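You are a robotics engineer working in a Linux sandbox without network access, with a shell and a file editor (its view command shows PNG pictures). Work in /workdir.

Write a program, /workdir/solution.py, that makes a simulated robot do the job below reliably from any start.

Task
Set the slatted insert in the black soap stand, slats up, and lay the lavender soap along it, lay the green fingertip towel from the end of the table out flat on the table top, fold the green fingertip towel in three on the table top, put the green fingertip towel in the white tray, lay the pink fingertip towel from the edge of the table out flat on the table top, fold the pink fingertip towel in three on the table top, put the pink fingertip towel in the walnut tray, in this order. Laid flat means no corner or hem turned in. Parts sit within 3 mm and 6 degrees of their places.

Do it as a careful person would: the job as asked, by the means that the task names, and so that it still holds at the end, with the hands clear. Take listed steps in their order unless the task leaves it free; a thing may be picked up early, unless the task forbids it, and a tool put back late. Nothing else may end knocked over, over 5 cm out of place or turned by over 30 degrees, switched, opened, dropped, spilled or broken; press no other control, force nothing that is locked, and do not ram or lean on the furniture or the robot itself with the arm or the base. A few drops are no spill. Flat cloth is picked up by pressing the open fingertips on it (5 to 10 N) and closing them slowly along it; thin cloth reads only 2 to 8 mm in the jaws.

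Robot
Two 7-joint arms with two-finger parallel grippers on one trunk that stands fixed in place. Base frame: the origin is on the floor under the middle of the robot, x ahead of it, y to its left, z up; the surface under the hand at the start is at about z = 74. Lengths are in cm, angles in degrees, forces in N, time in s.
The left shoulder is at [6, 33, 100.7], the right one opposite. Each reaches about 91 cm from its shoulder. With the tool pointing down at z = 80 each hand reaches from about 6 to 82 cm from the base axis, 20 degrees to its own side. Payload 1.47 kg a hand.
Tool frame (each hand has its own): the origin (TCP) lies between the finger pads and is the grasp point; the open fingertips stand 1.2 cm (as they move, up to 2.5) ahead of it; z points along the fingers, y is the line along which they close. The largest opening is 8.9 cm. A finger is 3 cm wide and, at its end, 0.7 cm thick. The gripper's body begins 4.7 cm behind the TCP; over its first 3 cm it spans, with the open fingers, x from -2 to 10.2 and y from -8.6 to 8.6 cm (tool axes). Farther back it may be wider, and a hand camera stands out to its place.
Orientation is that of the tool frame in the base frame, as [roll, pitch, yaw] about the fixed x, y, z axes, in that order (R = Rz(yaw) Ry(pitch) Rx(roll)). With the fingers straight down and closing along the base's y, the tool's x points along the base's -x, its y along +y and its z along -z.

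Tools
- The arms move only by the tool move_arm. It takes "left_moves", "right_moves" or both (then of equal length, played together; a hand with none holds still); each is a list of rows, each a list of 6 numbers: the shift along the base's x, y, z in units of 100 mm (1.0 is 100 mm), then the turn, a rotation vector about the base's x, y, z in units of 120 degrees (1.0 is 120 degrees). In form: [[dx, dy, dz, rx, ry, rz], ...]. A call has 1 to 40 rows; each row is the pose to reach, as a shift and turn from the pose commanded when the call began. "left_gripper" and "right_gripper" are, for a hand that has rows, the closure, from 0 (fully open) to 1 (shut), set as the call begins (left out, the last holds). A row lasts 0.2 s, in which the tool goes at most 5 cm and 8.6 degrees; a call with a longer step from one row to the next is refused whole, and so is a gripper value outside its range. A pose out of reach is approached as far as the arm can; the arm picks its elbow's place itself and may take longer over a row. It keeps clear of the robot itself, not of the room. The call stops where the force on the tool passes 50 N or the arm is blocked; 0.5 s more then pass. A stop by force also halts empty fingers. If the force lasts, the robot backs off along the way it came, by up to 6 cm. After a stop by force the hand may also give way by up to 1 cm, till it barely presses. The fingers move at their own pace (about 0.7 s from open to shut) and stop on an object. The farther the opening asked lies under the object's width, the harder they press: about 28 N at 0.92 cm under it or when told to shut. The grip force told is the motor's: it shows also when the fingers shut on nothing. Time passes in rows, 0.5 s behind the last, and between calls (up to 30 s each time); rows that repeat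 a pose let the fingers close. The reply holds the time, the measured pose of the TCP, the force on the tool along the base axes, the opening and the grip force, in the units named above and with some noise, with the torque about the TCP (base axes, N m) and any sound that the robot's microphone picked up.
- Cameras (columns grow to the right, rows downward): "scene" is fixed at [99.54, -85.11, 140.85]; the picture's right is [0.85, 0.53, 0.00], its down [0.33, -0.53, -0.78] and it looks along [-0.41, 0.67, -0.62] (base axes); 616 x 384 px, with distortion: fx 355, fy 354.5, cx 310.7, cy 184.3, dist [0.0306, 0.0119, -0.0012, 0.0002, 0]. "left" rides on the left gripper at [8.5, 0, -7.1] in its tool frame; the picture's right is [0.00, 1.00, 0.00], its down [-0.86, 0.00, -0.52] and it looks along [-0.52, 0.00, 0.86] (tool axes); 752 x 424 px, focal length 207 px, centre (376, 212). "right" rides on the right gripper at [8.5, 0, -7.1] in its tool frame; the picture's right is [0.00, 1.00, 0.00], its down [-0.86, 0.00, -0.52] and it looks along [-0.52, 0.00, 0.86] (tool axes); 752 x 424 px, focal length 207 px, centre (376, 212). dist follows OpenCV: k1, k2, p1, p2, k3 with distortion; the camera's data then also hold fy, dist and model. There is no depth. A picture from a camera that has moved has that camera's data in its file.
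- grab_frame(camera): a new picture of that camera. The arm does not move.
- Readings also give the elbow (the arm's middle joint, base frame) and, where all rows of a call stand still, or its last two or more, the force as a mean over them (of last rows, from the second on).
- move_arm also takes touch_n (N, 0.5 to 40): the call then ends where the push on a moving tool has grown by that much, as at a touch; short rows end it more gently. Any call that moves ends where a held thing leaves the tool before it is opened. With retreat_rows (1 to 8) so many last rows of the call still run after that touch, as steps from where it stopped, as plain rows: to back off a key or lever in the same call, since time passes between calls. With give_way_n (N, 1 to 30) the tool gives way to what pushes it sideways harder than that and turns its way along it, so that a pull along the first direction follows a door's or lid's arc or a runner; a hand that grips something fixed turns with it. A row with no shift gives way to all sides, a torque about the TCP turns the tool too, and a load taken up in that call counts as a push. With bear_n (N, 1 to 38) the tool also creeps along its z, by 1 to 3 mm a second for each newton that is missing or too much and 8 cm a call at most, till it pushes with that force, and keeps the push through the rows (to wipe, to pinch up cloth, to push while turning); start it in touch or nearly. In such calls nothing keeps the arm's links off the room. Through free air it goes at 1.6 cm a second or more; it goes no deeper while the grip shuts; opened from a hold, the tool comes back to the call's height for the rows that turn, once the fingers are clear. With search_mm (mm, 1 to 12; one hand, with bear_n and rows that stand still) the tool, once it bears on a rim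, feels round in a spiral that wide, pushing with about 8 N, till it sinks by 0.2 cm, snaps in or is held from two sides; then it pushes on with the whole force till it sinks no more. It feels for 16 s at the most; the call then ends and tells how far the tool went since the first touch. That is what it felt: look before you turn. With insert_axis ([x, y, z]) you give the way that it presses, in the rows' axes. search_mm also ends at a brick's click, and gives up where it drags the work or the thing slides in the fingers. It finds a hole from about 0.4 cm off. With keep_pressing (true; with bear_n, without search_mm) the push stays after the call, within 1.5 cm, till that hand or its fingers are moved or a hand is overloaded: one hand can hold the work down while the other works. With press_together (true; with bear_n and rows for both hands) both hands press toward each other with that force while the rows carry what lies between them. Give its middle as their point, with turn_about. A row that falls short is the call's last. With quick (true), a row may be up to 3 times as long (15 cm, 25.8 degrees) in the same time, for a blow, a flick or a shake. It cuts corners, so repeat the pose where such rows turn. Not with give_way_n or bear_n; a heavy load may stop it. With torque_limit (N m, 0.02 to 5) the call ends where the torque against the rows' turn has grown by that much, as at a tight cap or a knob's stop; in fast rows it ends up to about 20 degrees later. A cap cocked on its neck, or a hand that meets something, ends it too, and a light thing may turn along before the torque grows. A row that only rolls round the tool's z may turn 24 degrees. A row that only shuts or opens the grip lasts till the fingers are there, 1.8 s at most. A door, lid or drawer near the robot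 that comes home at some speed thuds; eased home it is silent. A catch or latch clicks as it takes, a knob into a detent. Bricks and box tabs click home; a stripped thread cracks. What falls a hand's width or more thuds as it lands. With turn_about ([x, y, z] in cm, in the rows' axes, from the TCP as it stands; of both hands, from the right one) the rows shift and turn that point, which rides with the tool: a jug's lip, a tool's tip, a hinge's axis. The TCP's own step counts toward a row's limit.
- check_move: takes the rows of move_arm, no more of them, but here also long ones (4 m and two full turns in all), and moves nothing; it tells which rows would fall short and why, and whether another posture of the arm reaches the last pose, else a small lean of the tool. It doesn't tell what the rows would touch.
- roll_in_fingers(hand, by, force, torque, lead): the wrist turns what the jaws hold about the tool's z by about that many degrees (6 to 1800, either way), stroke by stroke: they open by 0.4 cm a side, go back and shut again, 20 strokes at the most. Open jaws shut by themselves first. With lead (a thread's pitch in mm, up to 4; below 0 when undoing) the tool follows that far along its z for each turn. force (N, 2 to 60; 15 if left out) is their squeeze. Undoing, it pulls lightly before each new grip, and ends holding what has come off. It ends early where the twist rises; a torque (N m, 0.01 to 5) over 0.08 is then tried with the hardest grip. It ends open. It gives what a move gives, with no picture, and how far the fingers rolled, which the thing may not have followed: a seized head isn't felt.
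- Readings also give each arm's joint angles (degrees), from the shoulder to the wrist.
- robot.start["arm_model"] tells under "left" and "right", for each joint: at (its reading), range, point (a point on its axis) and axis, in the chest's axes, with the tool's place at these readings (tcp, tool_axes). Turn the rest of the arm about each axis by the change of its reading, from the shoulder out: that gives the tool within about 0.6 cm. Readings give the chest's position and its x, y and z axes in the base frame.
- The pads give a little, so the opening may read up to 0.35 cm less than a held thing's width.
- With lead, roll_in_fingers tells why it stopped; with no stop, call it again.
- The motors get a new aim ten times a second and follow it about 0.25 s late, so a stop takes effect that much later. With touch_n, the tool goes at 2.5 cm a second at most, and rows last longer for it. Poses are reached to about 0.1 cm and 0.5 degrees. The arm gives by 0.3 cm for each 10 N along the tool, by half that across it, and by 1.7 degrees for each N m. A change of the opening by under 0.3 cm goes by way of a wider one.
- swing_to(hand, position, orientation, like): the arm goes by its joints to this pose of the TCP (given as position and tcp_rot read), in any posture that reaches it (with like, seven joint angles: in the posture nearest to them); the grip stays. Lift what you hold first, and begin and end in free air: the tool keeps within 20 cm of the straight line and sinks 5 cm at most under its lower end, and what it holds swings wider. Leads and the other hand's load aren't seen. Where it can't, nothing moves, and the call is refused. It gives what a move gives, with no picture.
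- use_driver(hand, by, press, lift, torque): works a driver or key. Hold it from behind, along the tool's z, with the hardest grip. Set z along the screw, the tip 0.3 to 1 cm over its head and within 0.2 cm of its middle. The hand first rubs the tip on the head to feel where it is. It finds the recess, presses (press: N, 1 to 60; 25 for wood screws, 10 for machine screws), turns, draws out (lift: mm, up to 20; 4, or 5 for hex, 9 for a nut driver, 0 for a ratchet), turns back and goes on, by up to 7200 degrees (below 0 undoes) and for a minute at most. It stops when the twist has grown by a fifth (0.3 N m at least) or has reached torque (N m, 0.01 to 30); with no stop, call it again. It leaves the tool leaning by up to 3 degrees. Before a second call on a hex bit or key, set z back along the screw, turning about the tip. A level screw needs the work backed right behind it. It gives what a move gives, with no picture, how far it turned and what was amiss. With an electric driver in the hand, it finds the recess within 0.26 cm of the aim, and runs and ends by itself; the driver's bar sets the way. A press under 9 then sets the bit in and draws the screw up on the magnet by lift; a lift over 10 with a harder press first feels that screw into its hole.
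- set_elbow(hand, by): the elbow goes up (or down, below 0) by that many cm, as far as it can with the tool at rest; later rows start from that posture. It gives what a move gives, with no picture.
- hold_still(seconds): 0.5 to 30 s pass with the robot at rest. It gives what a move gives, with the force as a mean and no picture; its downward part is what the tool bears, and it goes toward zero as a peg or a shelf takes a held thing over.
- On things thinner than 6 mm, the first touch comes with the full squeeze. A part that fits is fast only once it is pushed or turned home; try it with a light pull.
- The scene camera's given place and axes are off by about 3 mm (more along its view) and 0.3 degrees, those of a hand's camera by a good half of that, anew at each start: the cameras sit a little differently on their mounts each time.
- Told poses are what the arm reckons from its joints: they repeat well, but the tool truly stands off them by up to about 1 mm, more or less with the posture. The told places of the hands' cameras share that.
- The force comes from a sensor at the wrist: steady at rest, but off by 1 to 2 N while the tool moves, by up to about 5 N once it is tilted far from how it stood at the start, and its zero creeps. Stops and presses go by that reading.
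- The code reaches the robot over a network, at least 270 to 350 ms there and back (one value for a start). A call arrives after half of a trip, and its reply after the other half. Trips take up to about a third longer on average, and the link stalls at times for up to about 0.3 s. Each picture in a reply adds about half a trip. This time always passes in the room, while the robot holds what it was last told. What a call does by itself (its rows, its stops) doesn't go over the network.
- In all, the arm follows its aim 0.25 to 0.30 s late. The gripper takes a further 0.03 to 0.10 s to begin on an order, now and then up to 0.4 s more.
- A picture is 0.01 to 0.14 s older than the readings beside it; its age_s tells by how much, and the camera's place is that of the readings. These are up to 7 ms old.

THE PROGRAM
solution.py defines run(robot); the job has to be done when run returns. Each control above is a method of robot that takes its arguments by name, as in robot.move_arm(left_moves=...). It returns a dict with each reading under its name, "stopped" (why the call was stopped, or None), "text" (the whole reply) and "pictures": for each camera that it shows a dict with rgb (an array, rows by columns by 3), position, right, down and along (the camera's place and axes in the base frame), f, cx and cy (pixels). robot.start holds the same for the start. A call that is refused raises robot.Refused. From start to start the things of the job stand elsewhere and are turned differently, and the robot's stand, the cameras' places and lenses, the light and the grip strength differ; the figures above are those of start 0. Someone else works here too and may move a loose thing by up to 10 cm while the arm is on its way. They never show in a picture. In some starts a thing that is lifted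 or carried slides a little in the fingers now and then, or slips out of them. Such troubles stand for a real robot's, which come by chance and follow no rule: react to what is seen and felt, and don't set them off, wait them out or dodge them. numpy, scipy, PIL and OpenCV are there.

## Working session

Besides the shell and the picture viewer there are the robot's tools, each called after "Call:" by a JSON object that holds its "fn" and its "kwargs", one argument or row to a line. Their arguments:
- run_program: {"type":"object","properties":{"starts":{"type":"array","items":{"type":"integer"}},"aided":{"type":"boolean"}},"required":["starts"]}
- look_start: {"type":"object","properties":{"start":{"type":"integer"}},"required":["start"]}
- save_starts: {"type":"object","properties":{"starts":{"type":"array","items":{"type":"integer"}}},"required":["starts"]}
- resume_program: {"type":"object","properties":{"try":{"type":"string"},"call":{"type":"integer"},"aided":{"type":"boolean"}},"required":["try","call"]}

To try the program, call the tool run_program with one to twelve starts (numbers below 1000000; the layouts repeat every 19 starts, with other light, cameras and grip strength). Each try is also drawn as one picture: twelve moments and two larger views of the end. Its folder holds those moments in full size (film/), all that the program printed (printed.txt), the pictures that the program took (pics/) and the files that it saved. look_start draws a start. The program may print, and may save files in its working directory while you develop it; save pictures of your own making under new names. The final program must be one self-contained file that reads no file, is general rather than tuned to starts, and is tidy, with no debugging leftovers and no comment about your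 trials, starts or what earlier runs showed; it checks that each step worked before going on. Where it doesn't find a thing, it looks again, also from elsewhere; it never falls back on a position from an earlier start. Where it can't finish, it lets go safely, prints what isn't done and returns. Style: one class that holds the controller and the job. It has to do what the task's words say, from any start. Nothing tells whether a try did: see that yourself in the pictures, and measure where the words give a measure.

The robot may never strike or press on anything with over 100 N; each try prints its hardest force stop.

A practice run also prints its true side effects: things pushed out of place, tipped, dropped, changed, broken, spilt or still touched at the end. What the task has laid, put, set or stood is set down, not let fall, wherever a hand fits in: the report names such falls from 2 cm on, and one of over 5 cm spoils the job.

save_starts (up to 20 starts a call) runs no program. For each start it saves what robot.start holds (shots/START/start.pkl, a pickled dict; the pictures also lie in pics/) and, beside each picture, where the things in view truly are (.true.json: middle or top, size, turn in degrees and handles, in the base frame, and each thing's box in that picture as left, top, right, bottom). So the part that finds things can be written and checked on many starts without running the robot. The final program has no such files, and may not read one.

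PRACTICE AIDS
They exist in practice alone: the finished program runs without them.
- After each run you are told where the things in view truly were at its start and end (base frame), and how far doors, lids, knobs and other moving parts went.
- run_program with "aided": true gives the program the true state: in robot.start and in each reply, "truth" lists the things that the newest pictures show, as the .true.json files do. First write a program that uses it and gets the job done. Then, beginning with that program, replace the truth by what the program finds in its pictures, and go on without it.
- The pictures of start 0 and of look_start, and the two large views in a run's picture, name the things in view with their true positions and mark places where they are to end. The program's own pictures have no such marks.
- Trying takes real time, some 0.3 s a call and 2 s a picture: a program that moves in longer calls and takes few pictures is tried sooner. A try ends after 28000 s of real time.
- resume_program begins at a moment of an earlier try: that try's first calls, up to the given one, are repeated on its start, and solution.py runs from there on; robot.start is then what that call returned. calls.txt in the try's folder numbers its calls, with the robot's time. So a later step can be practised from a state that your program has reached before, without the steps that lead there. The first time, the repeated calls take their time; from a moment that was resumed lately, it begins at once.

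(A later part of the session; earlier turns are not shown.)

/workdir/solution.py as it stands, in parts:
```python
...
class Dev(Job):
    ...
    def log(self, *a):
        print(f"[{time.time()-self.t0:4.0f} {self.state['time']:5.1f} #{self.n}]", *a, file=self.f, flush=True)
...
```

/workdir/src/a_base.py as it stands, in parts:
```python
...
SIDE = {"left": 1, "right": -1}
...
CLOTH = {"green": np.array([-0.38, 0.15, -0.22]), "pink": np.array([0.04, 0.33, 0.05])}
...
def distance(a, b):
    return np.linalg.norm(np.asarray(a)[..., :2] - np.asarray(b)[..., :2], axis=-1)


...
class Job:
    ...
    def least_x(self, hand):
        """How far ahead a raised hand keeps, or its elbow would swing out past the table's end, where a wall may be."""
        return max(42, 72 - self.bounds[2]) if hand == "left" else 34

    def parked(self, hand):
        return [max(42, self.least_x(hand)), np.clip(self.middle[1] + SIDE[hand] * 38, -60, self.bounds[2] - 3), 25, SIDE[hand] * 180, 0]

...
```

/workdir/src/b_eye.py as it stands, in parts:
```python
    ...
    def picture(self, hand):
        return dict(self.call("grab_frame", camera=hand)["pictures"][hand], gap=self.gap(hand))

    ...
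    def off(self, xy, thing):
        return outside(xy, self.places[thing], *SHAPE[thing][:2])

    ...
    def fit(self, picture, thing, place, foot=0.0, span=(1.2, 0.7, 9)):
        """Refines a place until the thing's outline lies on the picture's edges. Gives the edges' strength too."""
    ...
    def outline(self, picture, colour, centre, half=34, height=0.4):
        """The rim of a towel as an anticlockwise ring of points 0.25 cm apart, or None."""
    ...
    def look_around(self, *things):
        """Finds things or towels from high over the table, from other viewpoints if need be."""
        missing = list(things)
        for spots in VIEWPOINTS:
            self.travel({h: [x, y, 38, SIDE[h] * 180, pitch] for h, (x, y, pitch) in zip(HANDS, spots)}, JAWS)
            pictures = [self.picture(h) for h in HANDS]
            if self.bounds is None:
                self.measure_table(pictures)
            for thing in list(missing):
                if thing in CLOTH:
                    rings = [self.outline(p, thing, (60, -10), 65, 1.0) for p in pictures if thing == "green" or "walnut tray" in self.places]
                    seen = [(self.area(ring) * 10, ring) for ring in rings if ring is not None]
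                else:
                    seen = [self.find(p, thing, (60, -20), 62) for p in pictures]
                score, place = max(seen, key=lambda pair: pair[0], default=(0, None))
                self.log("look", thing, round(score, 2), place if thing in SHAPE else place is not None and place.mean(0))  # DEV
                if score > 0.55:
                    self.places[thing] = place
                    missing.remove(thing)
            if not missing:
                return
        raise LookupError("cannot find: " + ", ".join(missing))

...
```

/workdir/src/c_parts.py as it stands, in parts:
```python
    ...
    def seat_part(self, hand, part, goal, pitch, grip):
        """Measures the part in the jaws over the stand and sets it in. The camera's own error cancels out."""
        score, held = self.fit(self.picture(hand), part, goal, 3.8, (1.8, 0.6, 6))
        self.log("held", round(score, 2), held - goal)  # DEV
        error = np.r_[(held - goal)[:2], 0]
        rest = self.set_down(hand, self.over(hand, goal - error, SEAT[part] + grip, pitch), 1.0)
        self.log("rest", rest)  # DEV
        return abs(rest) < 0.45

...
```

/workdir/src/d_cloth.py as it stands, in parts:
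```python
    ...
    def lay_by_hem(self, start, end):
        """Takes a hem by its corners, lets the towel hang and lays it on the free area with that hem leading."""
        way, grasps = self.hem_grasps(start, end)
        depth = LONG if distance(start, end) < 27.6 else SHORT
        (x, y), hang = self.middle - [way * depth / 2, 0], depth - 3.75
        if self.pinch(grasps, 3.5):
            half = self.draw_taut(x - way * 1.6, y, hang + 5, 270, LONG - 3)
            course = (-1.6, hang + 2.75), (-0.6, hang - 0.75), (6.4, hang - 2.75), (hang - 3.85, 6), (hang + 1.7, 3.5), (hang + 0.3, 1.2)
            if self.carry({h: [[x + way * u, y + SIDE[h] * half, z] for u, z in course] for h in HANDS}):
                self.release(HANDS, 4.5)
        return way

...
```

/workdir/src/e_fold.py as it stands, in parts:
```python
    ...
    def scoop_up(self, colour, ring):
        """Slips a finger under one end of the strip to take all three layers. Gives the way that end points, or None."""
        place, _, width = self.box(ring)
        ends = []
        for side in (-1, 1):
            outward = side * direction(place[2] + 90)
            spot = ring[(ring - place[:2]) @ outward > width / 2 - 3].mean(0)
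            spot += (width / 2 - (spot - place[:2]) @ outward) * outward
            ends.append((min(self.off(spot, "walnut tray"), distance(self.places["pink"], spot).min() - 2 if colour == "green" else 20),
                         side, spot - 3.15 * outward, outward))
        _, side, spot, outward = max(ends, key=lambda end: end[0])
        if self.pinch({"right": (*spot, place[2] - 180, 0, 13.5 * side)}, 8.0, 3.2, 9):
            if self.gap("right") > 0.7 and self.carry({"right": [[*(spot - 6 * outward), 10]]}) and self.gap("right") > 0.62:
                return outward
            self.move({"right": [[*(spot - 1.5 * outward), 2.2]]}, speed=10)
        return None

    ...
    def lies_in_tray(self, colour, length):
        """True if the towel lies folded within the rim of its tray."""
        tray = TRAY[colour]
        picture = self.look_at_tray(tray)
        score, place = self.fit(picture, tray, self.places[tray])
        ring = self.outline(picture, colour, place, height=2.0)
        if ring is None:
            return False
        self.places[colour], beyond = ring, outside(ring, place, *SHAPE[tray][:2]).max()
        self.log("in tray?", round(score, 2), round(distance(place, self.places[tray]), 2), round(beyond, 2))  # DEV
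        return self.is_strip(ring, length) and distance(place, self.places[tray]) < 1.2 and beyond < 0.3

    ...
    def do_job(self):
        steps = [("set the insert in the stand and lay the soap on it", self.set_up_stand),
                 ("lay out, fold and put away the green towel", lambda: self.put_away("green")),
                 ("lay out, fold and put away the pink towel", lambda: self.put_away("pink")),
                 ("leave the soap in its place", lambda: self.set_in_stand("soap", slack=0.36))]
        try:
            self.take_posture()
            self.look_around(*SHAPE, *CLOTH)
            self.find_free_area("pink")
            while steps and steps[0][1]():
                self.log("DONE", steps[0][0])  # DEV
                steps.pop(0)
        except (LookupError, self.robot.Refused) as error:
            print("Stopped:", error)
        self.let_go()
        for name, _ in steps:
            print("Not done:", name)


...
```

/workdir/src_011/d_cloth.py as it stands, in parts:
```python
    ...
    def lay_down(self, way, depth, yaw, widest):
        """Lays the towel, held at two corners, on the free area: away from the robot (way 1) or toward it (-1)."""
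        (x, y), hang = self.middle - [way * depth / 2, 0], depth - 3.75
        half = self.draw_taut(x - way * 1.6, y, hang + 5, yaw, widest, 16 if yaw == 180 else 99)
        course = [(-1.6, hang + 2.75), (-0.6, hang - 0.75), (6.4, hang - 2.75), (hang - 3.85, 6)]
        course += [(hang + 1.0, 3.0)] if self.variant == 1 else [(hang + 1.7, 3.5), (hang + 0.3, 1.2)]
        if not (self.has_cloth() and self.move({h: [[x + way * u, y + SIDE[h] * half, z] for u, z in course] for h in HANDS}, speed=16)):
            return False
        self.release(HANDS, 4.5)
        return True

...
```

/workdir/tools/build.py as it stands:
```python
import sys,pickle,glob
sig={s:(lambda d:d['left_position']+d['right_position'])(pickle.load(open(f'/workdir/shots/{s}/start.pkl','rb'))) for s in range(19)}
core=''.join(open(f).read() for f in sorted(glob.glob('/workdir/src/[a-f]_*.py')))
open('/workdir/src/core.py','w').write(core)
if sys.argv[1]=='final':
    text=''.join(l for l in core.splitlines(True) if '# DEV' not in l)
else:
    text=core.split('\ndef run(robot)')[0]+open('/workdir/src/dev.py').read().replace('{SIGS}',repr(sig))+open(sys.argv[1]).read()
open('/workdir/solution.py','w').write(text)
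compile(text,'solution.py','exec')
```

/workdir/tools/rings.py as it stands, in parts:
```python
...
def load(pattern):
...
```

```bash
cd /workdir; grep -c "NEW" runs/033_*/log.txt; grep -h "REFUSED" runs/033_*/log.txt | cut -c1-250| head; grep -h "ELBOW" runs/033_*/log.txt | sed 's/ F\[[^]]*\]//g' | cut -c1-170 | head -20; echo; grep -h "preswing left" runs/033_start1{32,51,70,89}/log.txt | awk '{print $0}' | sed 's/.*preswing left//' | sort -t'[' -k4 | awk 'NR%3==0' | head -30; grep -h "NEAT" runs/033_*/log.txt | cut -c1-120; grep -h "swing_to" runs/033_*/log.txt | grep -v None | head
```

```text
runs/033_start111/log.txt:0
runs/033_start124/log.txt:0
runs/033_start132/log.txt:0
runs/033_start151/log.txt:0
runs/033_start170/log.txt:0
runs/033_start189/log.txt:0
[ 383 193.0 #81] mv take_posture<let_go 5 R[26.6, -31.9, 17.9] g4.51  ELBOW 10.8 [16.4, -16.3, -0.3, 121.7]
[ 475 233.3 #97] mv take_posture<let_go 5 R[56.4, -67.5, 17.9] g4.44  ELBOW 10.8 [15.9, -16.3, 0.1, 121.7]
[1046 471.6 #192] mv take_posture<let_go 5 R[26.9, -31.9, 17.9] g4.51  ELBOW 10.9 [17.3, -15.9, -1.0, 121.4]
[1151 510.1 #208] mv take_posture<let_go 5 R[50.9, -49.3, 18.1] g4.51  ELBOW 10.9 [16.9, -16.0, -0.6, 121.4]
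[1166 523.5 #215] mv take_posture<let_go 5 R[62.2, -29.9, 18.0] g8.89  ELBOW 10.8 [16.5, -16.1, -0.2, 121.5]
[ 503 242.7 #104] mv take_posture<let_go 5 R[29.3, -33.7, 17.8] g4.55  ELBOW 10.8 [16.1, -16.3, 0.0, 121.8]
[ 562 273.9 #116] mv take_posture<let_go 5 R[28.2, -34.0, 18.0] g4.48  ELBOW 10.8 [16.3, -16.3, -0.1, 121.7]
[1225 530.2 #216] mv take_posture<let_go 5 R[27.0, -33.0, 18.0] g4.44  ELBOW 11.1 [18.2, -16.1, -1.8, 121.6]
[1350 568.9 #232] mv take_posture<let_go 5 R[52.3, -49.3, 18.1] g4.55  ELBOW 11.0 [17.7, -16.2, -1.4, 121.6]
[1364 582.1 #239] mv take_posture<let_go 5 R[61.7, -29.8, 17.9] g8.86  ELBOW 11.0 [17.3, -16.2, -1.1, 121.5]
[ 393 189.2 #83] mv take_posture<let_go 5 R[27.6, -33.8, 18.0] g4.53  ELBOW 10.8 [16.4, -16.1, -0.3, 121.5]
[ 478 226.5 #97] mv take_posture<let_go 5 R[49.3, -34.1, 17.9] g4.53  ELBOW 10.8 [16.1, -16.3, 0.1, 121.8]
[ 877 390.8 #162] mv take_posture<let_go 5 R[27.7, -33.5, 18.0] g4.53  ELBOW 10.9 [16.4, -16.3, -0.2, 121.7]
[ 368 195.9 #85] mv take_posture<let_go 5 R[27.9, -31.8, 18.1] g4.55  ELBOW 10.9 [16.6, -16.4, -0.4, 121.8]
[ 438 228.4 #97] mv take_posture<let_go 5 R[27.4, -32.2, 18.0] g4.51  ELBOW 10.9 [16.7, -16.2, -0.5, 121.6]
[ 863 440.9 #178] mv take_posture<let_go 5 R[29.4, -33.0, 18.0] g4.44  ELBOW 10.8 [16.3, -16.2, 0.0, 121.7]
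[ 941 474.9 #192] mv take_posture<let_go 5 R[49.5, -32.9, 18.0] g4.44  ELBOW 11.1 [18.4, -16.2, -1.9, 121.5]
[1016 507.8 #204] mv take_posture<let_go 5 R[30.5, -33.3, 18.0] g4.48  ELBOW 11.1 [18.1, -16.1, -1.7, 121.6]
[1115 547.1 #220] mv take_posture<let_go 5 R[52.8, -49.7, 17.9] g4.55  ELBOW 11.0 [17.7, -16.1, -1.3, 121.6]
[1128 561.0 #227] mv take_posture<let_go 5 R[62.2, -29.6, 18.1] g8.88  ELBOW 11.0 [17.2, -16.3, -1.0, 121.6]

 [27. -7. 18.] [ 46.  -2.  16. 124.   1.  59. 152.] [  8.  29. 130.]
 [28. -7. 18.] [ 70.  -0.  -9. 121.   0.  59. 151.] [  8.  29. 130.]
 [27. -9. 18.] [ 50.   1.  14. 120.  -0.  59. 155.] [  9.  28. 130.]
 [28. -9. 18.] [ 44.   2.  18. 118.  -1.  60. 153.] [  9.  28. 130.]
 [29. -8. 18.] [ 56.   2.   5. 119.  -0.  60. 151.] [  9.  28. 130.]
 [49. 18. 25.] [ 17.  -3.   2. 112.  -0.  71.  19.] [  9.  32. 130.]
 [50. 18. 25.] [ 18.  -3.   1. 113.  -0.  71.  19.] [  9.  32. 130.]
 [50. 18. 25.] [ 19.  -3.  -0. 113.   0.  71.  19.] [  9.  32. 130.]
 [50. 17. 25.] [ 17.  -2.   3. 112.  -0.  71.  20.] [ 10.  32. 130.]
 [50. 18. 25.] [ 18.  -3.   1. 112.   0.  71.  19.] [ 10.  32. 130.]
 [46.  5. 23.] [  29.    3.    6.  109.   -0.   68. -144.] [ 12.  29. 130.]
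 [50. -7. 18.] [ 37.  25.   7.  88.  -3.  68. 134.] [ 19.  22. 125.]
 [51. -2. 18.] [28. 20. 12. 95. -5. 65. 41.] [ 19.  25. 126.]
 [51. -5. 18.] [26. 24. 17. 90. -7. 67. 44.] [ 20.  24. 125.]
 [51. -3. 18.] [ 19.  22.  23.  94. -10.  66.  45.] [ 20.  26. 126.]
 [51. -5. 18.] [ 19.  26.  27.  89. -12.  68.  48.] [ 21.  25. 125.]
 [51. -7. 18.] [ 26.  28.  21.  84. -10.  69.  48.] [ 22.  23. 124.]
[ 632 285.9 #121] NEAT green 8.0 30.0 True [[-15.4, -2.8], [13.9, -4.5], [14.3, 4.6], [-14.1, 1.3]] 0.37
[2140 835.4 #338] NEAT pink 8.0 30.0 True [[14.2, -4.0], [-14.2, -4.1], [-14.7, 4.0], [14.6, 4.8]] 0.36
[ 548 271.5 #116] NEAT green 8.0 27.0 True [[-14.5, -3.9], [-13.1, 3.4], [13.2, 4.1], [12.0, -5.5]] 0.35
[1018 467.0 #195] NEAT pink 8.0 27.0 True [[-12.7, 4.2], [-11.4, -5.5], [13.6, -4.9], [13.9, 5.3]] 0.35
[ 481 240.3 #100] NEAT green 8.0 27.0 True [[12.6, 3.6], [12.1, -5.7], [-14.6, -4.1], [-13.2, 2.3]] 0.37
[1158 514.9 #211] NEAT pink 8.0 27.0 True [[11.2, 5.5], [12.8, -4.1], [-12.9, -5.4], [-14.9, 3.0]] 0.35
[ 679 322.2 #135] NEAT green 8.0 30.0 True [[13.4, 4.4], [-15.0, 3.2], [-14.9, -5.3], [14.3, -4.4]] 0.35
[1355 573.7 #235] NEAT pink 8.0 30.0 True [[13.8, 5.1], [-15.2, 2.3], [-13.8, -4.8], [14.4, -3.9]] 0.35
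[ 660 307.6 #128] NEAT green 8.0 30.0 True [[-14.9, -3.7], [14.4, -5.2], [13.8, 4.1], [-14.4, 2.4]] 0.36
[1339 564.0 #228] NEAT pink 8.0 30.0 True [[13.8, -4.3], [-14.5, -2.5], [-15.2, 3.1], [14.1, 4.4]] 0.35
[ 537 276.4 #116] NEAT green 8.0 27.0 True [[-13.3, -4.4], [-13.0, 3.5], [12.9, 4.1], [13.0, -5.6]] 0.36
[1121 552.7 #223] NEAT pink 8.0 30.0 True [[13.8, -4.0], [-14.5, -2.9], [-15.5, 2.9], [13.8, 5.0]] 0.35
```

```bash
cd /workdir && python3 tools/build.py final && wc solution.py && (python3 -m pyflakes solution.py 2>&1 | head) ; grep -n "DEV\|self.log\|self.tag\|truth\|open(" solution.py; awk 'length>135{print FILENAME": "FNR": "length}' solution.py; python3 - <<'E'
import ast
t=ast.parse(open('/workdir/solution.py').read())
src=open('/workdir/solution.py').read()
for n in ast.walk(t):
    if isinstance(n,ast.FunctionDef):
        if src.count(n.name)<2: print('unused fn',n.name)
        stores={x.id for x in ast.walk(n) if isinstance(x,ast.Name) and isinstance(x.ctx,ast.Store)}|{a.arg for a in n.args.args}
        loads={x.id for x in ast.walk(n) if isinstance(x,ast.Name) and isinstance(x.ctx,ast.Load)}
        u=stores-loads-{'_','self'}
        if u: print(n.name,u)
E
```

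```text
  915  6111 49532 solution.py
python3.13: No module named pyflakes
solution.py: 206: 137
solution.py: 381: 142
solution.py: 761: 137
solution.py: 838: 136
unused fn __init__
seat_part {'score'}
lies_in_tray {'score'}
```

```bash
cd /workdir && python3 - <<'E'
def sub(p,*pairs):
    s=open(p).read()
    for a,b in pairs:
        assert s.count(a)==1,(p,a,s.count(a))
        s=s.replace(a,b)
    open(p,'w').write(s)
sub('src/c_parts.py',
 ("score, held = self.fit(self.picture(hand), part, goal, 3.8, (1.8, 0.6, 6))","held = self.fit(self.picture(hand), part, goal, 3.8, (1.8, 0.6, 6))[1]"),
 ('self.log("held", round(score, 2), held - goal)','self.log("held", held - goal)'))
sub('src/e_fold.py',
 ("score, place = self.fit(picture, tray, self.places[tray])","place = self.fit(picture, tray, self.places[tray])[1]"),
 ('self.log("in tray?", round(score, 2), ','self.log("in tray?", '),
 ("""            ends.append((min(self.off(spot, "walnut tray"), distance(self.places["pink"], spot).min() - 2 if colour == "green" else 20),
                         side, spot - 3.15 * outward, outward))""",
  """            heap = distance(self.places["pink"], spot).min() - 2 if colour == "green" else 20
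            ends.append((min(self.off(spot, "walnut tray"), heap), side, spot - 3.15 * outward, outward))"""),
 ("except (LookupError, self.robot.Refused) as error:","except (LookupError, ValueError, self.robot.Refused) as error:"))
sub('src/a_base.py',
 ("""        return [max(42, self.least_x(hand)), np.clip(self.middle[1] + SIDE[hand] * 38, -60, self.bounds[2] - 3), 25, SIDE[hand] * 180, 0]""",
  """        y = np.clip(self.middle[1] + SIDE[hand] * 38, -60, self.bounds[2] - 3)
        return [max(42, self.least_x(hand)), y, 25, SIDE[hand] * 180, 0]"""))
sub('src/b_eye.py',
 ("""                if thing in CLOTH:
                    rings = [self.outline(p, thing, (60, -10), 65, 1.0) for p in pictures if thing == "green" or "walnut tray" in self.places]
""","""                if thing == "pink" and "walnut tray" in missing:    # the two are alike in tint, so the tray comes first
                    continue
                if thing in CLOTH:
                    rings = [self.outline(p, thing, (60, -10), 65, 1.0) for p in pictures]
"""))
sub('src/d_cloth.py',
 ("""            course = (-1.6, hang + 2.75), (-0.6, hang - 0.75), (6.4, hang - 2.75), (hang - 3.85, 6), (hang + 1.7, 3.5), (hang + 0.3, 1.2)
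""","""            course = [(-1.6, hang + 2.75), (-0.6, hang - 0.75), (6.4, hang - 2.75),
                      (hang - 3.85, 6), (hang + 1.7, 3.5), (hang + 0.3, 1.2)]
"""))
E
python3 tools/build.py final && awk 'length>134{print FILENAME": "FNR": "length}' solution.py; cp solution.py final_v1.py
```

```text
(no output)
```

Call:
{"fn": "run_program", "kwargs": {
  "starts": [200,201,202,203,204,205,206,207,208,209,210,211]
}}

```text
start 200: the program ran to its end; ended at 821 s after 316 calls; force stops 0; side effects: none; picture: runs/034_start200/film.png
truly, at the start (base frame, cm): slatted insert middle [79.4, 6.1, 74.8], turned -123.0 degrees; lavender soap middle [63.7, -19.5, 75.1], turned 12.0 degrees; fingertip towel middle [63.7, 25.4, 76.5], its own corners [[68.5, 24.6, 74.3], [63.5, 16.5, 74.3], [56.8, 17.4, 74.3], [71.7, 29.7, 74.3]], 23% lying open; table top top [70.0, -30.5, 74.0], turned -90.0 degrees; tray white top [53.6, -52.1, 74.6], turned 0.0 degrees; fingertip towel middle [40.0, 23.2, 76.0], its own corners [[43.3, 30.8, 74.3], [49.0, 22.9, 74.3], [28.0, 18.2, 74.3], [41.1, 28.5, 76.7]], 34% lying open; tray walnut top [46.4, -34.8, 74.6], turned -1.0 degrees; walnut tray middle [46.4, -34.8, 75.3], turned -1.0 degrees; soap stand middle [67.0, -8.5, 74.9], turned -90.0 degrees
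truly, at the end (base frame, cm): slatted insert middle [67.1, -8.4, 75.8], turned -90.0 degrees; lavender soap middle [67.1, -8.4, 77.8], turned 90.0 degrees; fingertip towel middle [53.5, -52.5, 75.5], its own corners [[66.7, -48.1, 76.7], [38.8, -49.9, 76.6], [38.6, -56.2, 74.9], [67.9, -56.9, 75.0]], 37% lying open; table top top [70.0, -30.5, 74.0], turned -90.0 degrees; tray white top [53.6, -52.1, 74.6], turned 0.0 degrees; fingertip towel middle [47.0, -35.1, 75.6], its own corners [[34.3, -39.2, 76.6], [33.3, -30.9, 74.9], [59.0, -29.8, 74.9], [59.5, -39.4, 76.2]], 35% lying open; tray walnut top [46.4, -34.8, 74.6], turned -1.0 degrees; walnut tray middle [46.4, -34.8, 75.3], turned -1.0 degrees; soap stand middle [67.0, -8.5, 74.9], turned -90.0 degrees; white tray middle [53.6, -52.1, 75.3], turned 0.0 degrees

start 201: the program ran to its end; ended at 511 s after 202 calls; force stops 0; side effects: none; picture: runs/034_start201/film.png
truly, at the start (base frame, cm): slatted insert middle [52.8, 18.9, 74.8], turned 79.0 degrees; lavender soap middle [52.6, -2.9, 75.1], turned -159.0 degrees; fingertip towel middle [58.7, 40.4, 76.5], its own corners [[63.5, 39.6, 74.3], [58.5, 31.5, 74.3], [51.8, 32.4, 74.3], [66.7, 44.7, 74.3]], 23% lying open; table top top [65.0, -15.5, 74.0], turned -90.0 degrees; tray white top [48.6, -38.6, 74.6], turned -2.0 degrees; fingertip towel middle [35.0, 38.2, 76.0], its own corners [[38.3, 45.8, 74.3], [44.0, 37.9, 74.3], [23.0, 33.2, 74.3], [36.1, 43.5, 76.7]], 34% lying open; tray walnut top [45.7, -18.3, 74.6], turned 2.0 degrees; walnut tray middle [45.7, -18.3, 75.3], turned 2.0 degrees; soap stand middle [62.0, 6.5, 74.9], turned -90.0 degrees; white tray middle [48.6, -38.6, 75.3], turned -2.0 degrees
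truly, at the end (base frame, cm): slatted insert middle [62.1, 6.6, 75.8], turned 91.0 degrees; lavender soap middle [62.1, 6.4, 77.8], turned -89.0 degrees; fingertip towel middle [49.1, -38.4, 75.6], its own corners [[64.1, -35.7, 76.4], [35.4, -34.2, 76.6], [33.8, -41.6, 74.9], [62.0, -44.0, 74.9]], 35% lying open; table top top [65.0, -15.5, 74.0], turned -90.0 degrees; tray white top [48.6, -38.6, 74.6], turned -2.0 degrees; fingertip towel middle [47.0, -17.8, 75.6], its own corners [[59.6, -11.4, 74.9], [58.0, -22.1, 76.5], [34.2, -22.4, 77.0], [33.1, -14.6, 74.9]], 36% lying open; tray walnut top [45.7, -18.3, 74.6], turned 2.0 degrees; walnut tray middle [45.7, -18.3, 75.3], turned 2.0 degrees; white tray middle [48.6, -38.6, 75.3], turned -2.0 degrees; soap stand middle [62.0, 6.5, 74.9], turned -90.0 degrees

start 202: the program ran to its end; ended at 862 s after 333 calls; force stops 0; side effects: none; picture: runs/034_start202/film.png
truly, at the start (base frame, cm): slatted insert middle [51.0, 7.0, 74.8], turned 7.0 degrees; lavender soap middle [53.0, -10.3, 75.1], turned -43.0 degrees; fingertip towel middle [58.7, 30.4, 76.5], its own corners [[63.5, 29.6, 74.3], [58.5, 21.5, 74.3], [51.8, 22.4, 74.3], [66.7, 34.7, 74.3]], 23% lying open; table top top [65.0, -25.5, 74.0], turned -90.0 degrees; tray white top [41.5, -48.8, 74.6], turned -1.0 degrees; fingertip towel middle [35.0, 28.2, 76.0], its own corners [[38.3, 35.8, 74.3], [44.0, 27.9, 74.3], [23.0, 23.2, 74.3], [36.1, 33.5, 76.7]], 34% lying open; tray walnut top [44.6, -27.6, 74.6], turned 9.0 degrees; walnut tray middle [44.6, -27.6, 75.3], turned 9.0 degrees; soap stand middle [62.0, -3.5, 74.9], turned -90.0 degrees; white tray middle [41.5, -48.8, 75.3], turned -1.0 degrees
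truly, at the end (base frame, cm): slatted insert middle [62.0, -3.5, 75.8], turned -90.0 degrees; lavender soap middle [61.9, -3.6, 77.8], turned 90.0 degrees; fingertip towel middle [42.1, -48.6, 75.6], its own corners [[57.0, -45.8, 76.5], [28.1, -43.9, 77.5], [26.8, -52.2, 74.9], [56.4, -54.3, 74.9]], 36% lying open; table top top [65.0, -25.5, 74.0], turned -90.0 degrees; tray white top [41.5, -48.8, 74.6], turned -1.0 degrees; fingertip towel middle [46.0, -27.0, 75.5], its own corners [[34.4, -34.7, 76.5], [32.3, -23.8, 74.9], [58.2, -19.9, 75.1], [58.7, -29.7, 76.6]], 36% lying open; tray walnut top [44.6, -27.6, 74.6], turned 9.0 degrees; walnut tray middle [44.6, -27.6, 75.3], turned 9.0 degrees; soap stand middle [62.0, -3.5, 74.9], turned -90.0 degrees; white tray middle [41.5, -48.8, 75.3], turned -1.0 degrees

start 203: the program ran to its end; ended at 749 s after 297 calls; force stops 0; side effects: none; picture: runs/034_start203/film.png
truly, at the start (base frame, cm): slatted insert middle [51.4, -2.8, 74.8], turned 54.0 degrees; lavender soap middle [72.5, -16.0, 75.1], turned 63.0 degrees; fingertip towel middle [58.7, 20.4, 76.5], its own corners [[63.6, 19.6, 74.3], [58.5, 11.5, 74.3], [51.8, 12.4, 74.3], [66.7, 24.7, 74.3]], 23% lying open; table top top [65.0, -35.5, 74.0], turned -90.0 degrees; tray white top [43.8, -57.6, 74.6], turned -6.0 degrees; fingertip towel middle [38.4, 18.2, 75.9], its own corners [[40.2, 25.7, 74.3], [48.4, 17.7, 74.3], [26.0, 14.1, 74.3], [39.1, 23.3, 75.8]], 36% lying open; tray walnut top [44.0, -37.6, 74.6], turned 6.0 degrees; walnut tray middle [44.0, -37.6, 75.3], turned 6.0 degrees; soap stand middle [62.0, -13.5, 74.9], turned -90.0 degrees
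truly, at the end (base frame, cm): slatted insert middle [62.0, -13.5, 75.8], turned 90.0 degrees; lavender soap middle [62.1, -13.4, 77.8], turned 90.0 degrees; fingertip towel middle [44.3, -57.6, 75.5], its own corners [[32.0, -51.9, 77.7], [30.8, -61.2, 75.5], [56.7, -64.4, 74.9], [57.8, -54.7, 76.2]], 36% lying open; table top top [65.0, -35.5, 74.0], turned -90.0 degrees; tray white top [43.8, -57.6, 74.6], turned -6.0 degrees; fingertip towel middle [44.4, -37.3, 75.6], its own corners [[30.3, -34.7, 74.9], [32.2, -42.2, 77.5], [56.8, -42.0, 76.6], [56.4, -31.2, 74.9]], 34% lying open; tray walnut top [44.0, -37.6, 74.6], turned 6.0 degrees; walnut tray middle [44.0, -37.6, 75.3], turned 6.0 degrees; soap stand middle [62.0, -13.5, 74.9], turned -90.0 degrees

start 204: the program ran to its end; ended at 683 s after 262 calls; force stops 0; side effects: none; picture: runs/034_start204/film.png
truly, at the start (base frame, cm): slatted insert middle [67.2, 23.1, 74.8], turned -61.0 degrees; lavender soap middle [71.4, -10.4, 75.1], turned 173.0 degrees; fingertip towel middle [63.7, 40.4, 76.5], its own corners [[68.5, 39.6, 74.3], [63.5, 31.5, 74.3], [56.8, 32.4, 74.3], [71.7, 44.7, 74.3]], 23% lying open; table top top [70.0, -15.5, 74.0], turned -90.0 degrees; tray white top [51.9, -36.3, 74.6], turned -9.0 degrees; fingertip towel middle [40.0, 38.2, 76.0], its own corners [[43.3, 45.8, 74.3], [49.0, 37.9, 74.3], [28.0, 33.2, 74.3], [41.1, 43.5, 76.7]], 34% lying open; tray walnut top [47.8, -16.2, 74.6], turned -5.0 degrees; white tray middle [51.9, -36.3, 75.3], turned -9.0 degrees; blue pyjama top middle [67.4, -69.9, 76.9], its own corners (two of the hem, then the upper outer ends) [[72.2, -71.9, 74.2], [65.7, -71.4, 74.1], [58.9, -72.0, 74.1],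 [73.9, -66.2, 74.1]], the middle of its top edge [61.9, -68.5, 76.2], 20% lying open
truly, at the end (base frame, cm): slatted insert middle [67.0, 6.5, 75.8], turned -90.0 degrees; lavender soap middle [67.0, 6.5, 77.8], turned -90.0 degrees; fingertip towel middle [51.4, -37.3, 75.5], its own corners [[36.0, -39.2, 74.9], [65.1, -43.8, 75.2], [65.5, -34.3, 76.9], [37.6, -32.9, 77.3]], 36% lying open; table top top [70.0, -15.5, 74.0], turned -90.0 degrees; tray white top [51.9, -36.3, 74.6], turned -9.0 degrees; fingertip towel middle [48.9, -16.2, 75.5], its own corners [[61.8, -11.7, 74.9], [32.7, -14.7, 75.1], [34.8, -17.5, 76.3], [63.1, -21.8, 76.4]], 38% lying open; tray walnut top [47.8, -16.2, 74.6], turned -5.0 degrees; walnut tray middle [47.8, -16.2, 75.3], turned -5.0 degrees; white tray middle [51.9, -36.3, 75.3], turned -9.0 degrees; soap stand middle [67.0, 6.5, 74.9], turned -90.0 degrees

start 205: the program ran to its end; ended at 852 s after 356 calls; force stops 0; side effects: none; picture: runs/034_start205/film.png
truly, at the start (base frame, cm): slatted insert middle [63.4, 13.5, 74.8], turned -68.0 degrees; lavender soap middle [68.7, -17.7, 75.1], turned 124.0 degrees; fingertip towel middle [58.7, 30.3, 76.5], its own corners [[63.6, 29.6, 74.3], [58.5, 21.5, 74.3], [52.2, 22.2, 74.3], [66.7, 34.7, 74.3]], 23% lying open; table top top [65.0, -25.5, 74.0], turned -90.0 degrees; tray white top [47.1, -48.4, 74.6], turned -7.0 degrees; fingertip towel middle [39.6, 26.9, 75.9], its own corners [[41.7, 34.3, 74.3], [49.5, 26.9, 74.3], [27.8, 21.8, 74.3], [39.1, 32.7, 77.1]], 39% lying open; tray walnut top [42.8, -26.1, 74.6], turned 10.0 degrees; white tray middle [47.1, -48.4, 75.3], turned -7.0 degrees; blue pyjama top middle [62.4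, -79.9, 76.9], its own corners (two of the hem, then the upper outer ends) [[67.2, -81.9, 74.2], [60.7, -81.4, 74.1], [53.9, -82.0, 74.1], [68.9, -76.2, 74.1]], the middle of its top edge [56.9, -78.5, 76.2], 20% lying open; soap stand middle [62.0, -3.5, 74.9], turned -90.0 degrees
truly, at the end (base frame, cm): slatted insert middle [62.0, -3.5, 75.8], turned -90.0 degrees; lavender soap middle [62.1, -3.5, 77.8], turned -90.0 degrees; fingertip towel middle [46.3, -48.5, 75.5], its own corners [[60.3, -53.7, 76.5], [31.5, -50.6, 76.6], [31.4, -44.1, 74.9], [61.0, -44.9, 74.9]], 36% lying open; table top top [65.0, -25.5, 74.0], turned -90.0 degrees; tray white top [47.1, -48.4, 74.6], turned -7.0 degrees; fingertip towel middle [44.5, -25.6, 75.5], its own corners [[32.8, -32.8, 76.7], [30.6, -22.8, 74.9], [56.8, -18.5, 75.1], [57.5, -27.7, 76.7]], 36% lying open; tray walnut top [42.8, -26.1, 74.6], turned 10.0 degrees; walnut tray middle [42.8, -26.1, 75.3], turned 10.0 degrees; soap stand middle [62.0, -3.5, 74.9], turned -90.0 degrees; white tray middle [47.1, -48.4, 75.3], turned -7.0 degrees

start 206: the program ran to its end; ended at 472 s after 188 calls; force stops 0; side effects: none; picture: runs/034_start206/film.png
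truly, at the start (base frame, cm): slatted insert middle [57.8, 4.4, 74.8], turned -104.0 degrees; lavender soap middle [71.4, -23.4, 75.1], turned -45.0 degrees; fingertip towel middle [63.7, 25.4, 76.5], its own corners [[68.5, 24.6, 74.3], [63.5, 16.5, 74.3], [56.8, 17.4, 74.3], [71.7, 29.7, 74.3]], 23% lying open; table top top [70.0, -30.5, 74.0], turned -90.0 degrees; tray white top [49.0, -53.4, 74.6], turned -8.0 degrees; fingertip towel middle [44.2, 26.4, 76.0], its own corners [[47.2, 34.3, 74.3], [53.9, 25.6, 74.3], [31.8, 23.1, 74.3], [45.5, 31.4, 75.5]], 35% lying open; tray walnut top [47.3, -31.2, 74.6], turned -5.0 degrees; white tray middle [49.0, -53.4, 75.3], turned -8.0 degrees; blue pyjama top middle [67.4, -84.9, 76.9], its own corners (two of the hem, then the upper outer ends) [[72.2, -86.9, 74.2], [65.7, -86.4, 74.1], [58.9, -87.0, 74.1], [73.9, -81.2, 74.1]], the middle of its top edge [61.9, -83.5, 76.2], 20% lying open; soap stand middle [67.0, -8.5, 74.9], turned -90.0 degrees; walnut tray middle [47.3, -31.2, 75.3], turned -5.0 degrees
truly, at the end (base frame, cm): slatted insert middle [67.0, -8.4, 75.8], turned -90.0 degrees; lavender soap middle [67.1, -8.3, 77.8], turned 90.0 degrees; fingertip towel middle [49.1, -52.7, 75.5], its own corners [[36.0, -45.4, 76.5], [64.1, -51.7, 76.2], [62.6, -59.9, 74.9], [33.8, -55.2, 74.9]], 37% lying open; table top top [70.0, -30.5, 74.0], turned -90.0 degrees; tray white top [49.0, -53.4, 74.6], turned -8.0 degrees; fingertip towel middle [47.1, -31.3, 75.6], its own corners [[32.4, -26.8, 74.9], [61.5, -27.7, 74.9], [61.5, -36.2, 76.7], [32.6, -33.9, 76.1]], 34% lying open; tray walnut top [47.3, -31.2, 74.6], turned -5.0 degrees; walnut tray middle [47.3, -31.2, 75.3], turned -5.0 degrees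; soap stand middle [67.0, -8.5, 74.9], turned -90.0 degrees; white tray middle [49.0, -53.4, 75.3], turned -8.0 degrees

start 207: the program ran to its end; ended at 591 s after 234 calls; force stops 0; side effects: none; picture: runs/034_start207/film.png
truly, at the start (base frame, cm): slatted insert middle [65.1, -9.0, 74.8], turned -174.0 degrees; lavender soap middle [77.4, -13.0, 75.1], turned -122.0 degrees; fingertip towel middle [63.7, 35.3, 76.5], its own corners [[68.6, 34.5, 74.3], [63.5, 26.4, 74.3], [56.8, 27.4, 74.3], [71.7, 39.6, 74.3]], 23% lying open; table top top [70.0, -20.5, 74.0], turned -90.0 degrees; tray white top [48.8, -41.3, 74.6], turned -2.0 degrees; fingertip towel middle [44.9, 37.7, 75.8], its own corners [[48.1, 45.1, 74.3], [54.6, 35.6, 74.3], [32.9, 35.0, 74.3], [46.5, 42.2, 75.8]], 36% lying open; tray walnut top [50.8, -23.0, 74.6], turned 3.0 degrees; blue pyjama top middle [67.4, -75.0, 76.9], its own corners (two of the hem, then the upper outer ends) [[72.2, -77.0, 74.2], [65.6, -76.4, 74.1], [58.8, -77.0, 74.1], [73.9, -71.2, 74.1]], the middle of its top edge [61.9, -73.5, 76.2], 20% lying open; white tray middle [48.8, -41.3, 75.3], turned -2.0 degrees
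truly, at the end (base frame, cm): slatted insert middle [66.9, 1.6, 75.8], turned -89.0 degrees; lavender soap middle [66.9, 1.6, 77.8], turned -90.0 degrees; fingertip towel middle [50.0, -42.1, 75.6], its own corners [[63.8, -37.0, 74.9], [34.3, -38.7, 75.3], [36.1, -47.1, 75.9], [64.4, -46.6, 76.8]], 37% lying open; table top top [70.0, -20.5, 74.0], turned -90.0 degrees; tray white top [48.8, -41.3, 74.6], turned -2.0 degrees; fingertip towel middle [51.9, -23.1, 75.6], its own corners [[64.4, -27.2, 76.7], [64.6, -17.9, 75.2], [38.4, -19.3, 74.9], [38.9, -26.6, 76.9]], 35% lying open; tray walnut top [50.8, -23.0, 74.6], turned 3.0 degrees; walnut tray middle [50.8, -23.0, 75.3], turned 3.0 degrees; white tray middle [48.8, -41.3, 75.3], turned -2.0 degrees; soap stand middle [67.0, 1.5, 74.9], turned -90.0 degrees

start 208: the program ran to its end; ended at 492 s after 204 calls; force stops 0; side effects: none; picture: runs/034_start208/film.png
truly, at the start (base frame, cm): slatted insert middle [57.6, -6.4, 74.8], turned 76.0 degrees; lavender soap middle [71.3, -34.7, 75.1], turned -65.0 degrees; fingertip towel middle [58.7, 10.4, 76.5], its own corners [[63.6, 9.6, 74.3], [58.5, 1.5, 74.3], [51.8, 2.4, 74.3], [66.7, 14.7, 74.3]], 23% lying open; table top top [65.0, -45.5, 74.0], turned -90.0 degrees; tray white top [48.5, -67.9, 74.6], turned 4.0 degrees; fingertip towel middle [35.0, 8.2, 76.0], its own corners [[38.3, 15.8, 74.3], [44.0, 7.9, 74.3], [23.0, 3.2, 74.3], [36.1, 13.5, 76.7]], 34% lying open; tray walnut top [43.1, -49.1, 74.6], turned -4.0 degrees; walnut tray middle [43.1, -49.1, 75.3], turned -4.0 degrees; soap stand middle [62.0, -23.5, 74.9], turned -90.0 degrees
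truly, at the end (base frame, cm): slatted insert middle [62.0, -23.5, 75.8], turned 90.0 degrees; lavender soap middle [62.0, -23.6, 77.8], turned 90.0 degrees; fingertip towel middle [48.5, -68.5, 75.5], its own corners [[33.2, -71.7, 74.9], [62.7, -71.9, 74.9], [61.8, -62.7, 76.3], [33.8, -67.6, 76.5]], 38% lying open; table top top [65.0, -45.5, 74.0], turned -90.0 degrees; tray white top [48.5, -67.9, 74.6], turned 4.0 degrees; fingertip towel middle [42.8, -49.3, 75.6], its own corners [[56.4, -44.5, 74.9], [27.4, -46.6, 75.1], [28.5, -52.1, 77.0], [56.8, -53.5, 76.8]], 36% lying open; tray walnut top [43.1, -49.1, 74.6], turned -4.0 degrees; soap stand middle [62.0, -23.5, 74.9], turned -90.0 degrees; walnut tray middle [43.1, -49.1, 75.3], turned -4.0 degrees

start 209: the program ran to its end; ended at 708 s after 285 calls; force stops 0; side effects: none; picture: runs/034_start209/film.png
truly, at the start (base frame, cm): slatted insert middle [81.0, 1.1, 74.8], turned 19.0 degrees; lavender soap middle [64.5, -19.9, 75.1], turned -33.0 degrees; fingertip towel middle [63.7, 25.4, 76.5], its own corners [[68.5, 24.6, 74.3], [63.5, 16.5, 74.3], [56.8, 17.4, 74.3], [71.7, 29.7, 74.3]], 23% lying open; table top top [70.0, -30.5, 74.0], turned -90.0 degrees; tray white top [54.7, -52.9, 74.6], turned -2.0 degrees; fingertip towel middle [40.0, 23.2, 76.0], its own corners [[43.3, 30.8, 74.3], [49.0, 22.9, 74.3], [28.0, 18.2, 74.3], [41.1, 28.5, 76.7]], 34% lying open; tray walnut top [48.0, -33.2, 74.6], turned 2.0 degrees; walnut tray middle [48.0, -33.2, 75.3], turned 2.0 degrees; soap stand middle [67.0, -8.5, 74.9], turned -90.0 degrees
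truly, at the end (base frame, cm): slatted insert middle [67.0, -8.4, 75.8], turned 90.0 degrees; lavender soap middle [67.1, -8.4, 77.8], turned 91.0 degrees; fingertip towel middle [53.2, -53.0, 75.5], its own corners [[38.1, -55.6, 74.9], [67.3, -58.1, 75.1], [67.4, -49.1, 76.4], [39.3, -50.6, 78.0]], 35% lying open; table top top [70.0, -30.5, 74.0], turned -90.0 degrees; tray white top [54.7, -52.9, 74.6], turned -2.0 degrees; fingertip towel middle [48.1, -32.6, 75.6], its own corners [[33.9, -29.2, 75.0], [35.2, -36.2, 76.7], [61.1, -37.2, 76.3], [60.2, -27.4, 74.9]], 35% lying open; tray walnut top [48.0, -33.2, 74.6], turned 2.0 degrees; walnut tray middle [48.0, -33.2, 75.3], turned 2.0 degrees; soap stand middle [67.0, -8.5, 74.9], turned -90.0 degrees; white tray middle [54.7, -52.9, 75.3], turned -2.0 degrees

start 210: the program ran to its end; ended at 713 s after 293 calls; force stops 0; side effects: none; picture: runs/034_start210/film.png
truly, at the start (base frame, cm): slatted insert middle [58.0, -18.4, 74.8], turned 95.0 degrees; lavender soap middle [72.3, 10.1, 75.1], turned 106.0 degrees; fingertip towel middle [63.7, 25.4, 76.5], its own corners [[68.5, 24.6, 74.3], [63.5, 16.5, 74.3], [56.8, 17.4, 74.3], [71.7, 29.7, 74.3]], 23% lying open; table top top [70.0, -30.5, 74.0], turned -90.0 degrees; tray white top [52.0, -53.9, 74.6], turned 0.0 degrees; fingertip towel middle [40.0, 23.2, 76.0], its own corners [[43.3, 30.8, 74.3], [49.0, 22.9, 74.3], [28.0, 18.2, 74.3], [41.1, 28.5, 76.7]], 34% lying open; tray walnut top [49.9, -34.3, 74.6], turned -5.0 degrees; walnut tray middle [49.9, -34.3, 75.3], turned -5.0 degrees; soap stand middle [67.0, -8.5, 74.9], turned -90.0 degrees
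truly, at the end (base frame, cm): slatted insert middle [66.9, -8.5, 75.8], turned 90.0 degrees; lavender soap middle [67.0, -8.4, 77.8], turned -91.0 degrees; fingertip towel middle [53.0, -54.5, 75.5], its own corners [[67.5, -50.5, 76.6], [38.2, -51.5, 76.5], [37.6, -57.7, 74.9], [67.1, -59.2, 74.9]], 36% lying open; table top top [70.0, -30.5, 74.0], turned -90.0 degrees; tray white top [52.0, -53.9, 74.6], turned 0.0 degrees; fingertip towel middle [50.7, -34.4, 75.6], its own corners [[64.8, -39.8, 76.6], [36.3, -36.3, 77.0], [35.1, -30.8, 74.9], [64.7, -30.2, 75.0]], 35% lying open; tray walnut top [49.9, -34.3, 74.6], turned -5.0 degrees; walnut tray middle [49.9, -34.3, 75.3], turned -5.0 degrees; soap stand middle [67.0, -8.5, 74.9], turned -90.0 degrees; white tray middle [52.0, -53.9, 75.3], turned 0.0 degrees

start 211: the program ran to its end; ended at 621 s after 247 calls; force stops 0; side effects: none; picture: runs/034_start211/film.png
truly, at the start (base frame, cm): slatted insert middle [55.8, 15.3, 74.8], turned 2.0 degrees; lavender soap middle [61.6, -9.9, 75.1], turned 27.0 degrees; fingertip towel middle [63.7, 35.3, 76.6], its own corners [[68.6, 34.6, 74.3], [63.5, 26.5, 74.3], [57.0, 27.3, 74.3], [71.7, 39.7, 74.3]], 23% lying open; table top top [70.0, -20.5, 74.0], turned -90.0 degrees; tray white top [51.9, -42.3, 74.6], turned -2.0 degrees; fingertip towel middle [45.8, 35.6, 75.8], its own corners [[48.6, 43.1, 74.3], [54.6, 33.4, 74.2], [33.9, 33.1, 74.3], [46.8, 40.4, 77.2]], 37% lying open; tray walnut top [50.4, -24.0, 74.6], turned -5.0 degrees; walnut tray middle [50.4, -24.0, 75.3], turned -5.0 degrees; soap stand middle [67.0, 1.5, 74.9], turned -90.0 degrees; white tray middle [51.9, -42.3, 75.3], turned -2.0 degrees
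truly, at the end (base frame, cm): slatted insert middle [67.0, 1.5, 75.8], turned -90.0 degrees; lavender soap middle [67.0, 1.4, 77.8], turned 90.0 degrees; fingertip towel middle [53.0, -42.3, 75.6], its own corners [[66.4, -47.6, 74.9], [37.2, -43.5, 74.9], [39.0, -37.6, 76.6], [67.4, -38.9, 76.8]], 36% lying open; table top top [70.0, -20.5, 74.0], turned -90.0 degrees; tray white top [51.9, -42.3, 74.6], turned -2.0 degrees; fingertip towel middle [52.1, -24.0, 75.6], its own corners [[66.1, -29.5, 76.7], [38.2, -27.5, 76.4], [36.6, -19.8, 74.9], [66.1, -19.9, 74.9]], 36% lying open; tray walnut top [50.4, -24.0, 74.6], turned -5.0 degrees; walnut tray middle [50.4, -24.0, 75.3], turned -5.0 degrees; white tray middle [51.9, -42.3, 75.3], turned -2.0 degrees; soap stand middle [67.0, 1.5, 74.9], turned -90.0 degrees
```

```bash
cd /workdir; ls runs/034_start200 runs/034_start200/pics | head -30; wc -c runs/034_*/printed.txt | tail -13; sed -n 84,90p runs/032_start132/calls.txt | cut -c1-250; sed -n 1,4p runs/034_start200/calls.txt | cut -c1-250; cat runs/034_start200/pics/$(ls runs/034_start200/pics | grep json | sed -n 5p) | head -c 900
```

```text
runs/034_start200:
calls.txt
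film
film.png
pics
printed.txt
solution.py

runs/034_start200/pics:
000_left.json
000_left.png
000_right.json
000_right.png
000_scene.json
000_scene.png
005_left.json
005_left.png
006_right.json
006_right.png
014_left.json
014_left.png
017_right.json
017_right.png
028_right.json
028_right.png
030_right.json
030_right.png
033_right.json
033_right.png
035_right.json
0 runs/034_start200/printed.txt
0 runs/034_start201/printed.txt
0 runs/034_start202/printed.txt
0 runs/034_start203/printed.txt
0 runs/034_start204/printed.txt
0 runs/034_start205/printed.txt
0 runs/034_start206/printed.txt
0 runs/034_start207/printed.txt
0 runs/034_start208/printed.txt
0 runs/034_start209/printed.txt
0 runs/034_start210/printed.txt
0 runs/034_start211/printed.txt
0 total
84 196.2 s move_arm
85 198.1 s move_arm
86 201.7 s move_arm
87 203.8 s swing_to
88 206.4 s swing_to
89 209.3 s move_arm
90 209.6 s grab_frame
1 4.0 s swing_to
2 8.4 s swing_to
3 10.5 s move_arm
4 11.0 s grab_frame
{"position": [53.75, -30.15, 122.96], "right": [-0.0011, -1.0, -0.0048], "down": [-0.9335, -0.0007, 0.3585], "along": [-0.3585, 0.0049, -0.9335], "f": 206.8, "cx": 376.0, "cy": 212.0, "age_s": 0.024}
```

```bash
cd /workdir && cat > tools/v9.py <<'E'
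# contact sheet of an unaided run: flat state, strip and tray pictures
import sys,glob,json,cv2,numpy as np
kind,size,cols=sys.argv[2],int(sys.argv[3]),int(sys.argv[4])
def top(f,c,half,h,n,hy=None):
    j=json.load(open(f)); im=cv2.imread(f[:-4]+'png'); hy=hy or half
    X,Y=np.meshgrid(c[0]+np.linspace(half,-half,n),c[1]+np.linspace(hy,-hy,int(n*hy/half)),indexing='ij')
    r=np.dstack([X,Y,0*X+74+h])-j['position']; d=r@j['along']
    return cv2.remap(im,np.float32(j['cx']-.5+j['f']*(r@j['right'])/d),np.float32(j['cy']-.5+j['f']*(r@j['down'])/d),cv2.INTER_CUBIC)
T=[]
for d in sorted(glob.glob(sys.argv[1])):
    fs=[f for f in sorted(glob.glob(d+'/pics/*_right.json'))]; P=[np.array(json.load(open(f))['position']) for f in fs]
    hi=[i for i,p in enumerate(P) if 110<p[2]<116]
    ys=np.array([P[i][1] for i in hi])
    # a tray picture lies well to the right of the survey pictures on both sides of it
    for a,b,c in zip(hi,hi[1:],hi[2:]):
        if P[b][1]<P[a][1]-15 and abs(P[a][1]-P[c][1])<1.0 and abs(P[a][0]-P[c][0])<1:
            e=[k for k in hi if k>c and np.linalg.norm(P[k]-P[b])<4][:1]
            if not e or e[0]>c+4: continue
            m=P[a][:2]-[4.6,0]
            if kind=='flat': t=top(fs[a],m,19,0.4,size)
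            else: t=np.hstack([top(fs[e[0]],P[e[0]][:2]-[4.6,0],20,2,size,11)])
            cv2.putText(t,d[-3:]+' '+fs[a if kind=='flat' else e[0]].split('/')[-1][:3],(2,11),0,0.42,(0,255,255),1); T.append(t)
T+=[0*T[0]]*(-len(T)%cols); print(len(T))
cv2.imwrite('/workdir/view/a.png',np.vstack([np.hstack(T[i:i+cols]) for i in range(0,len(T),cols)]))
E
python3 tools/v9.py 'runs/034_*' flat 200 7
```

```text
28
```

View /workdir/view/a.png

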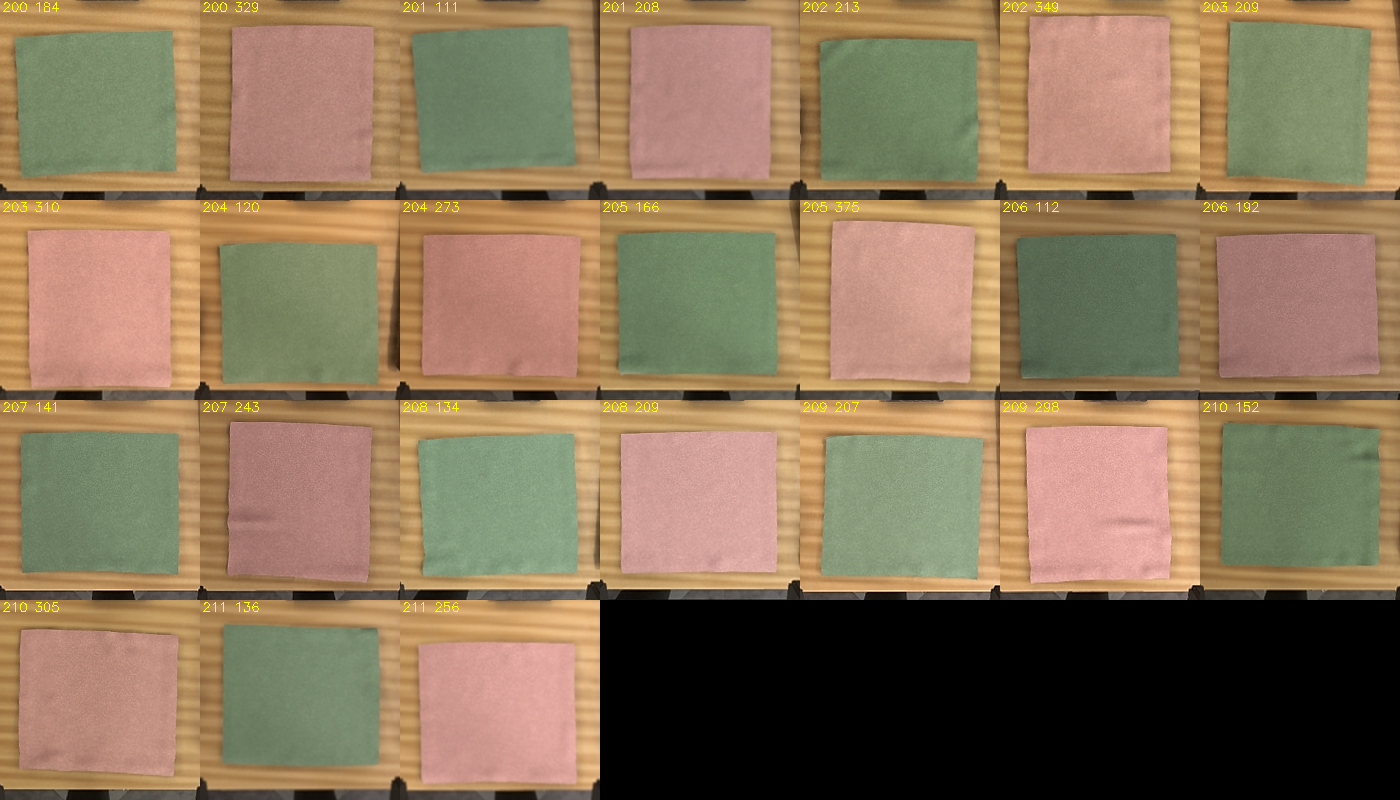

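```bash
cd /workdir && python3 tools/v9.py 'runs/034_*' tray 210 12
```

```text
24
```

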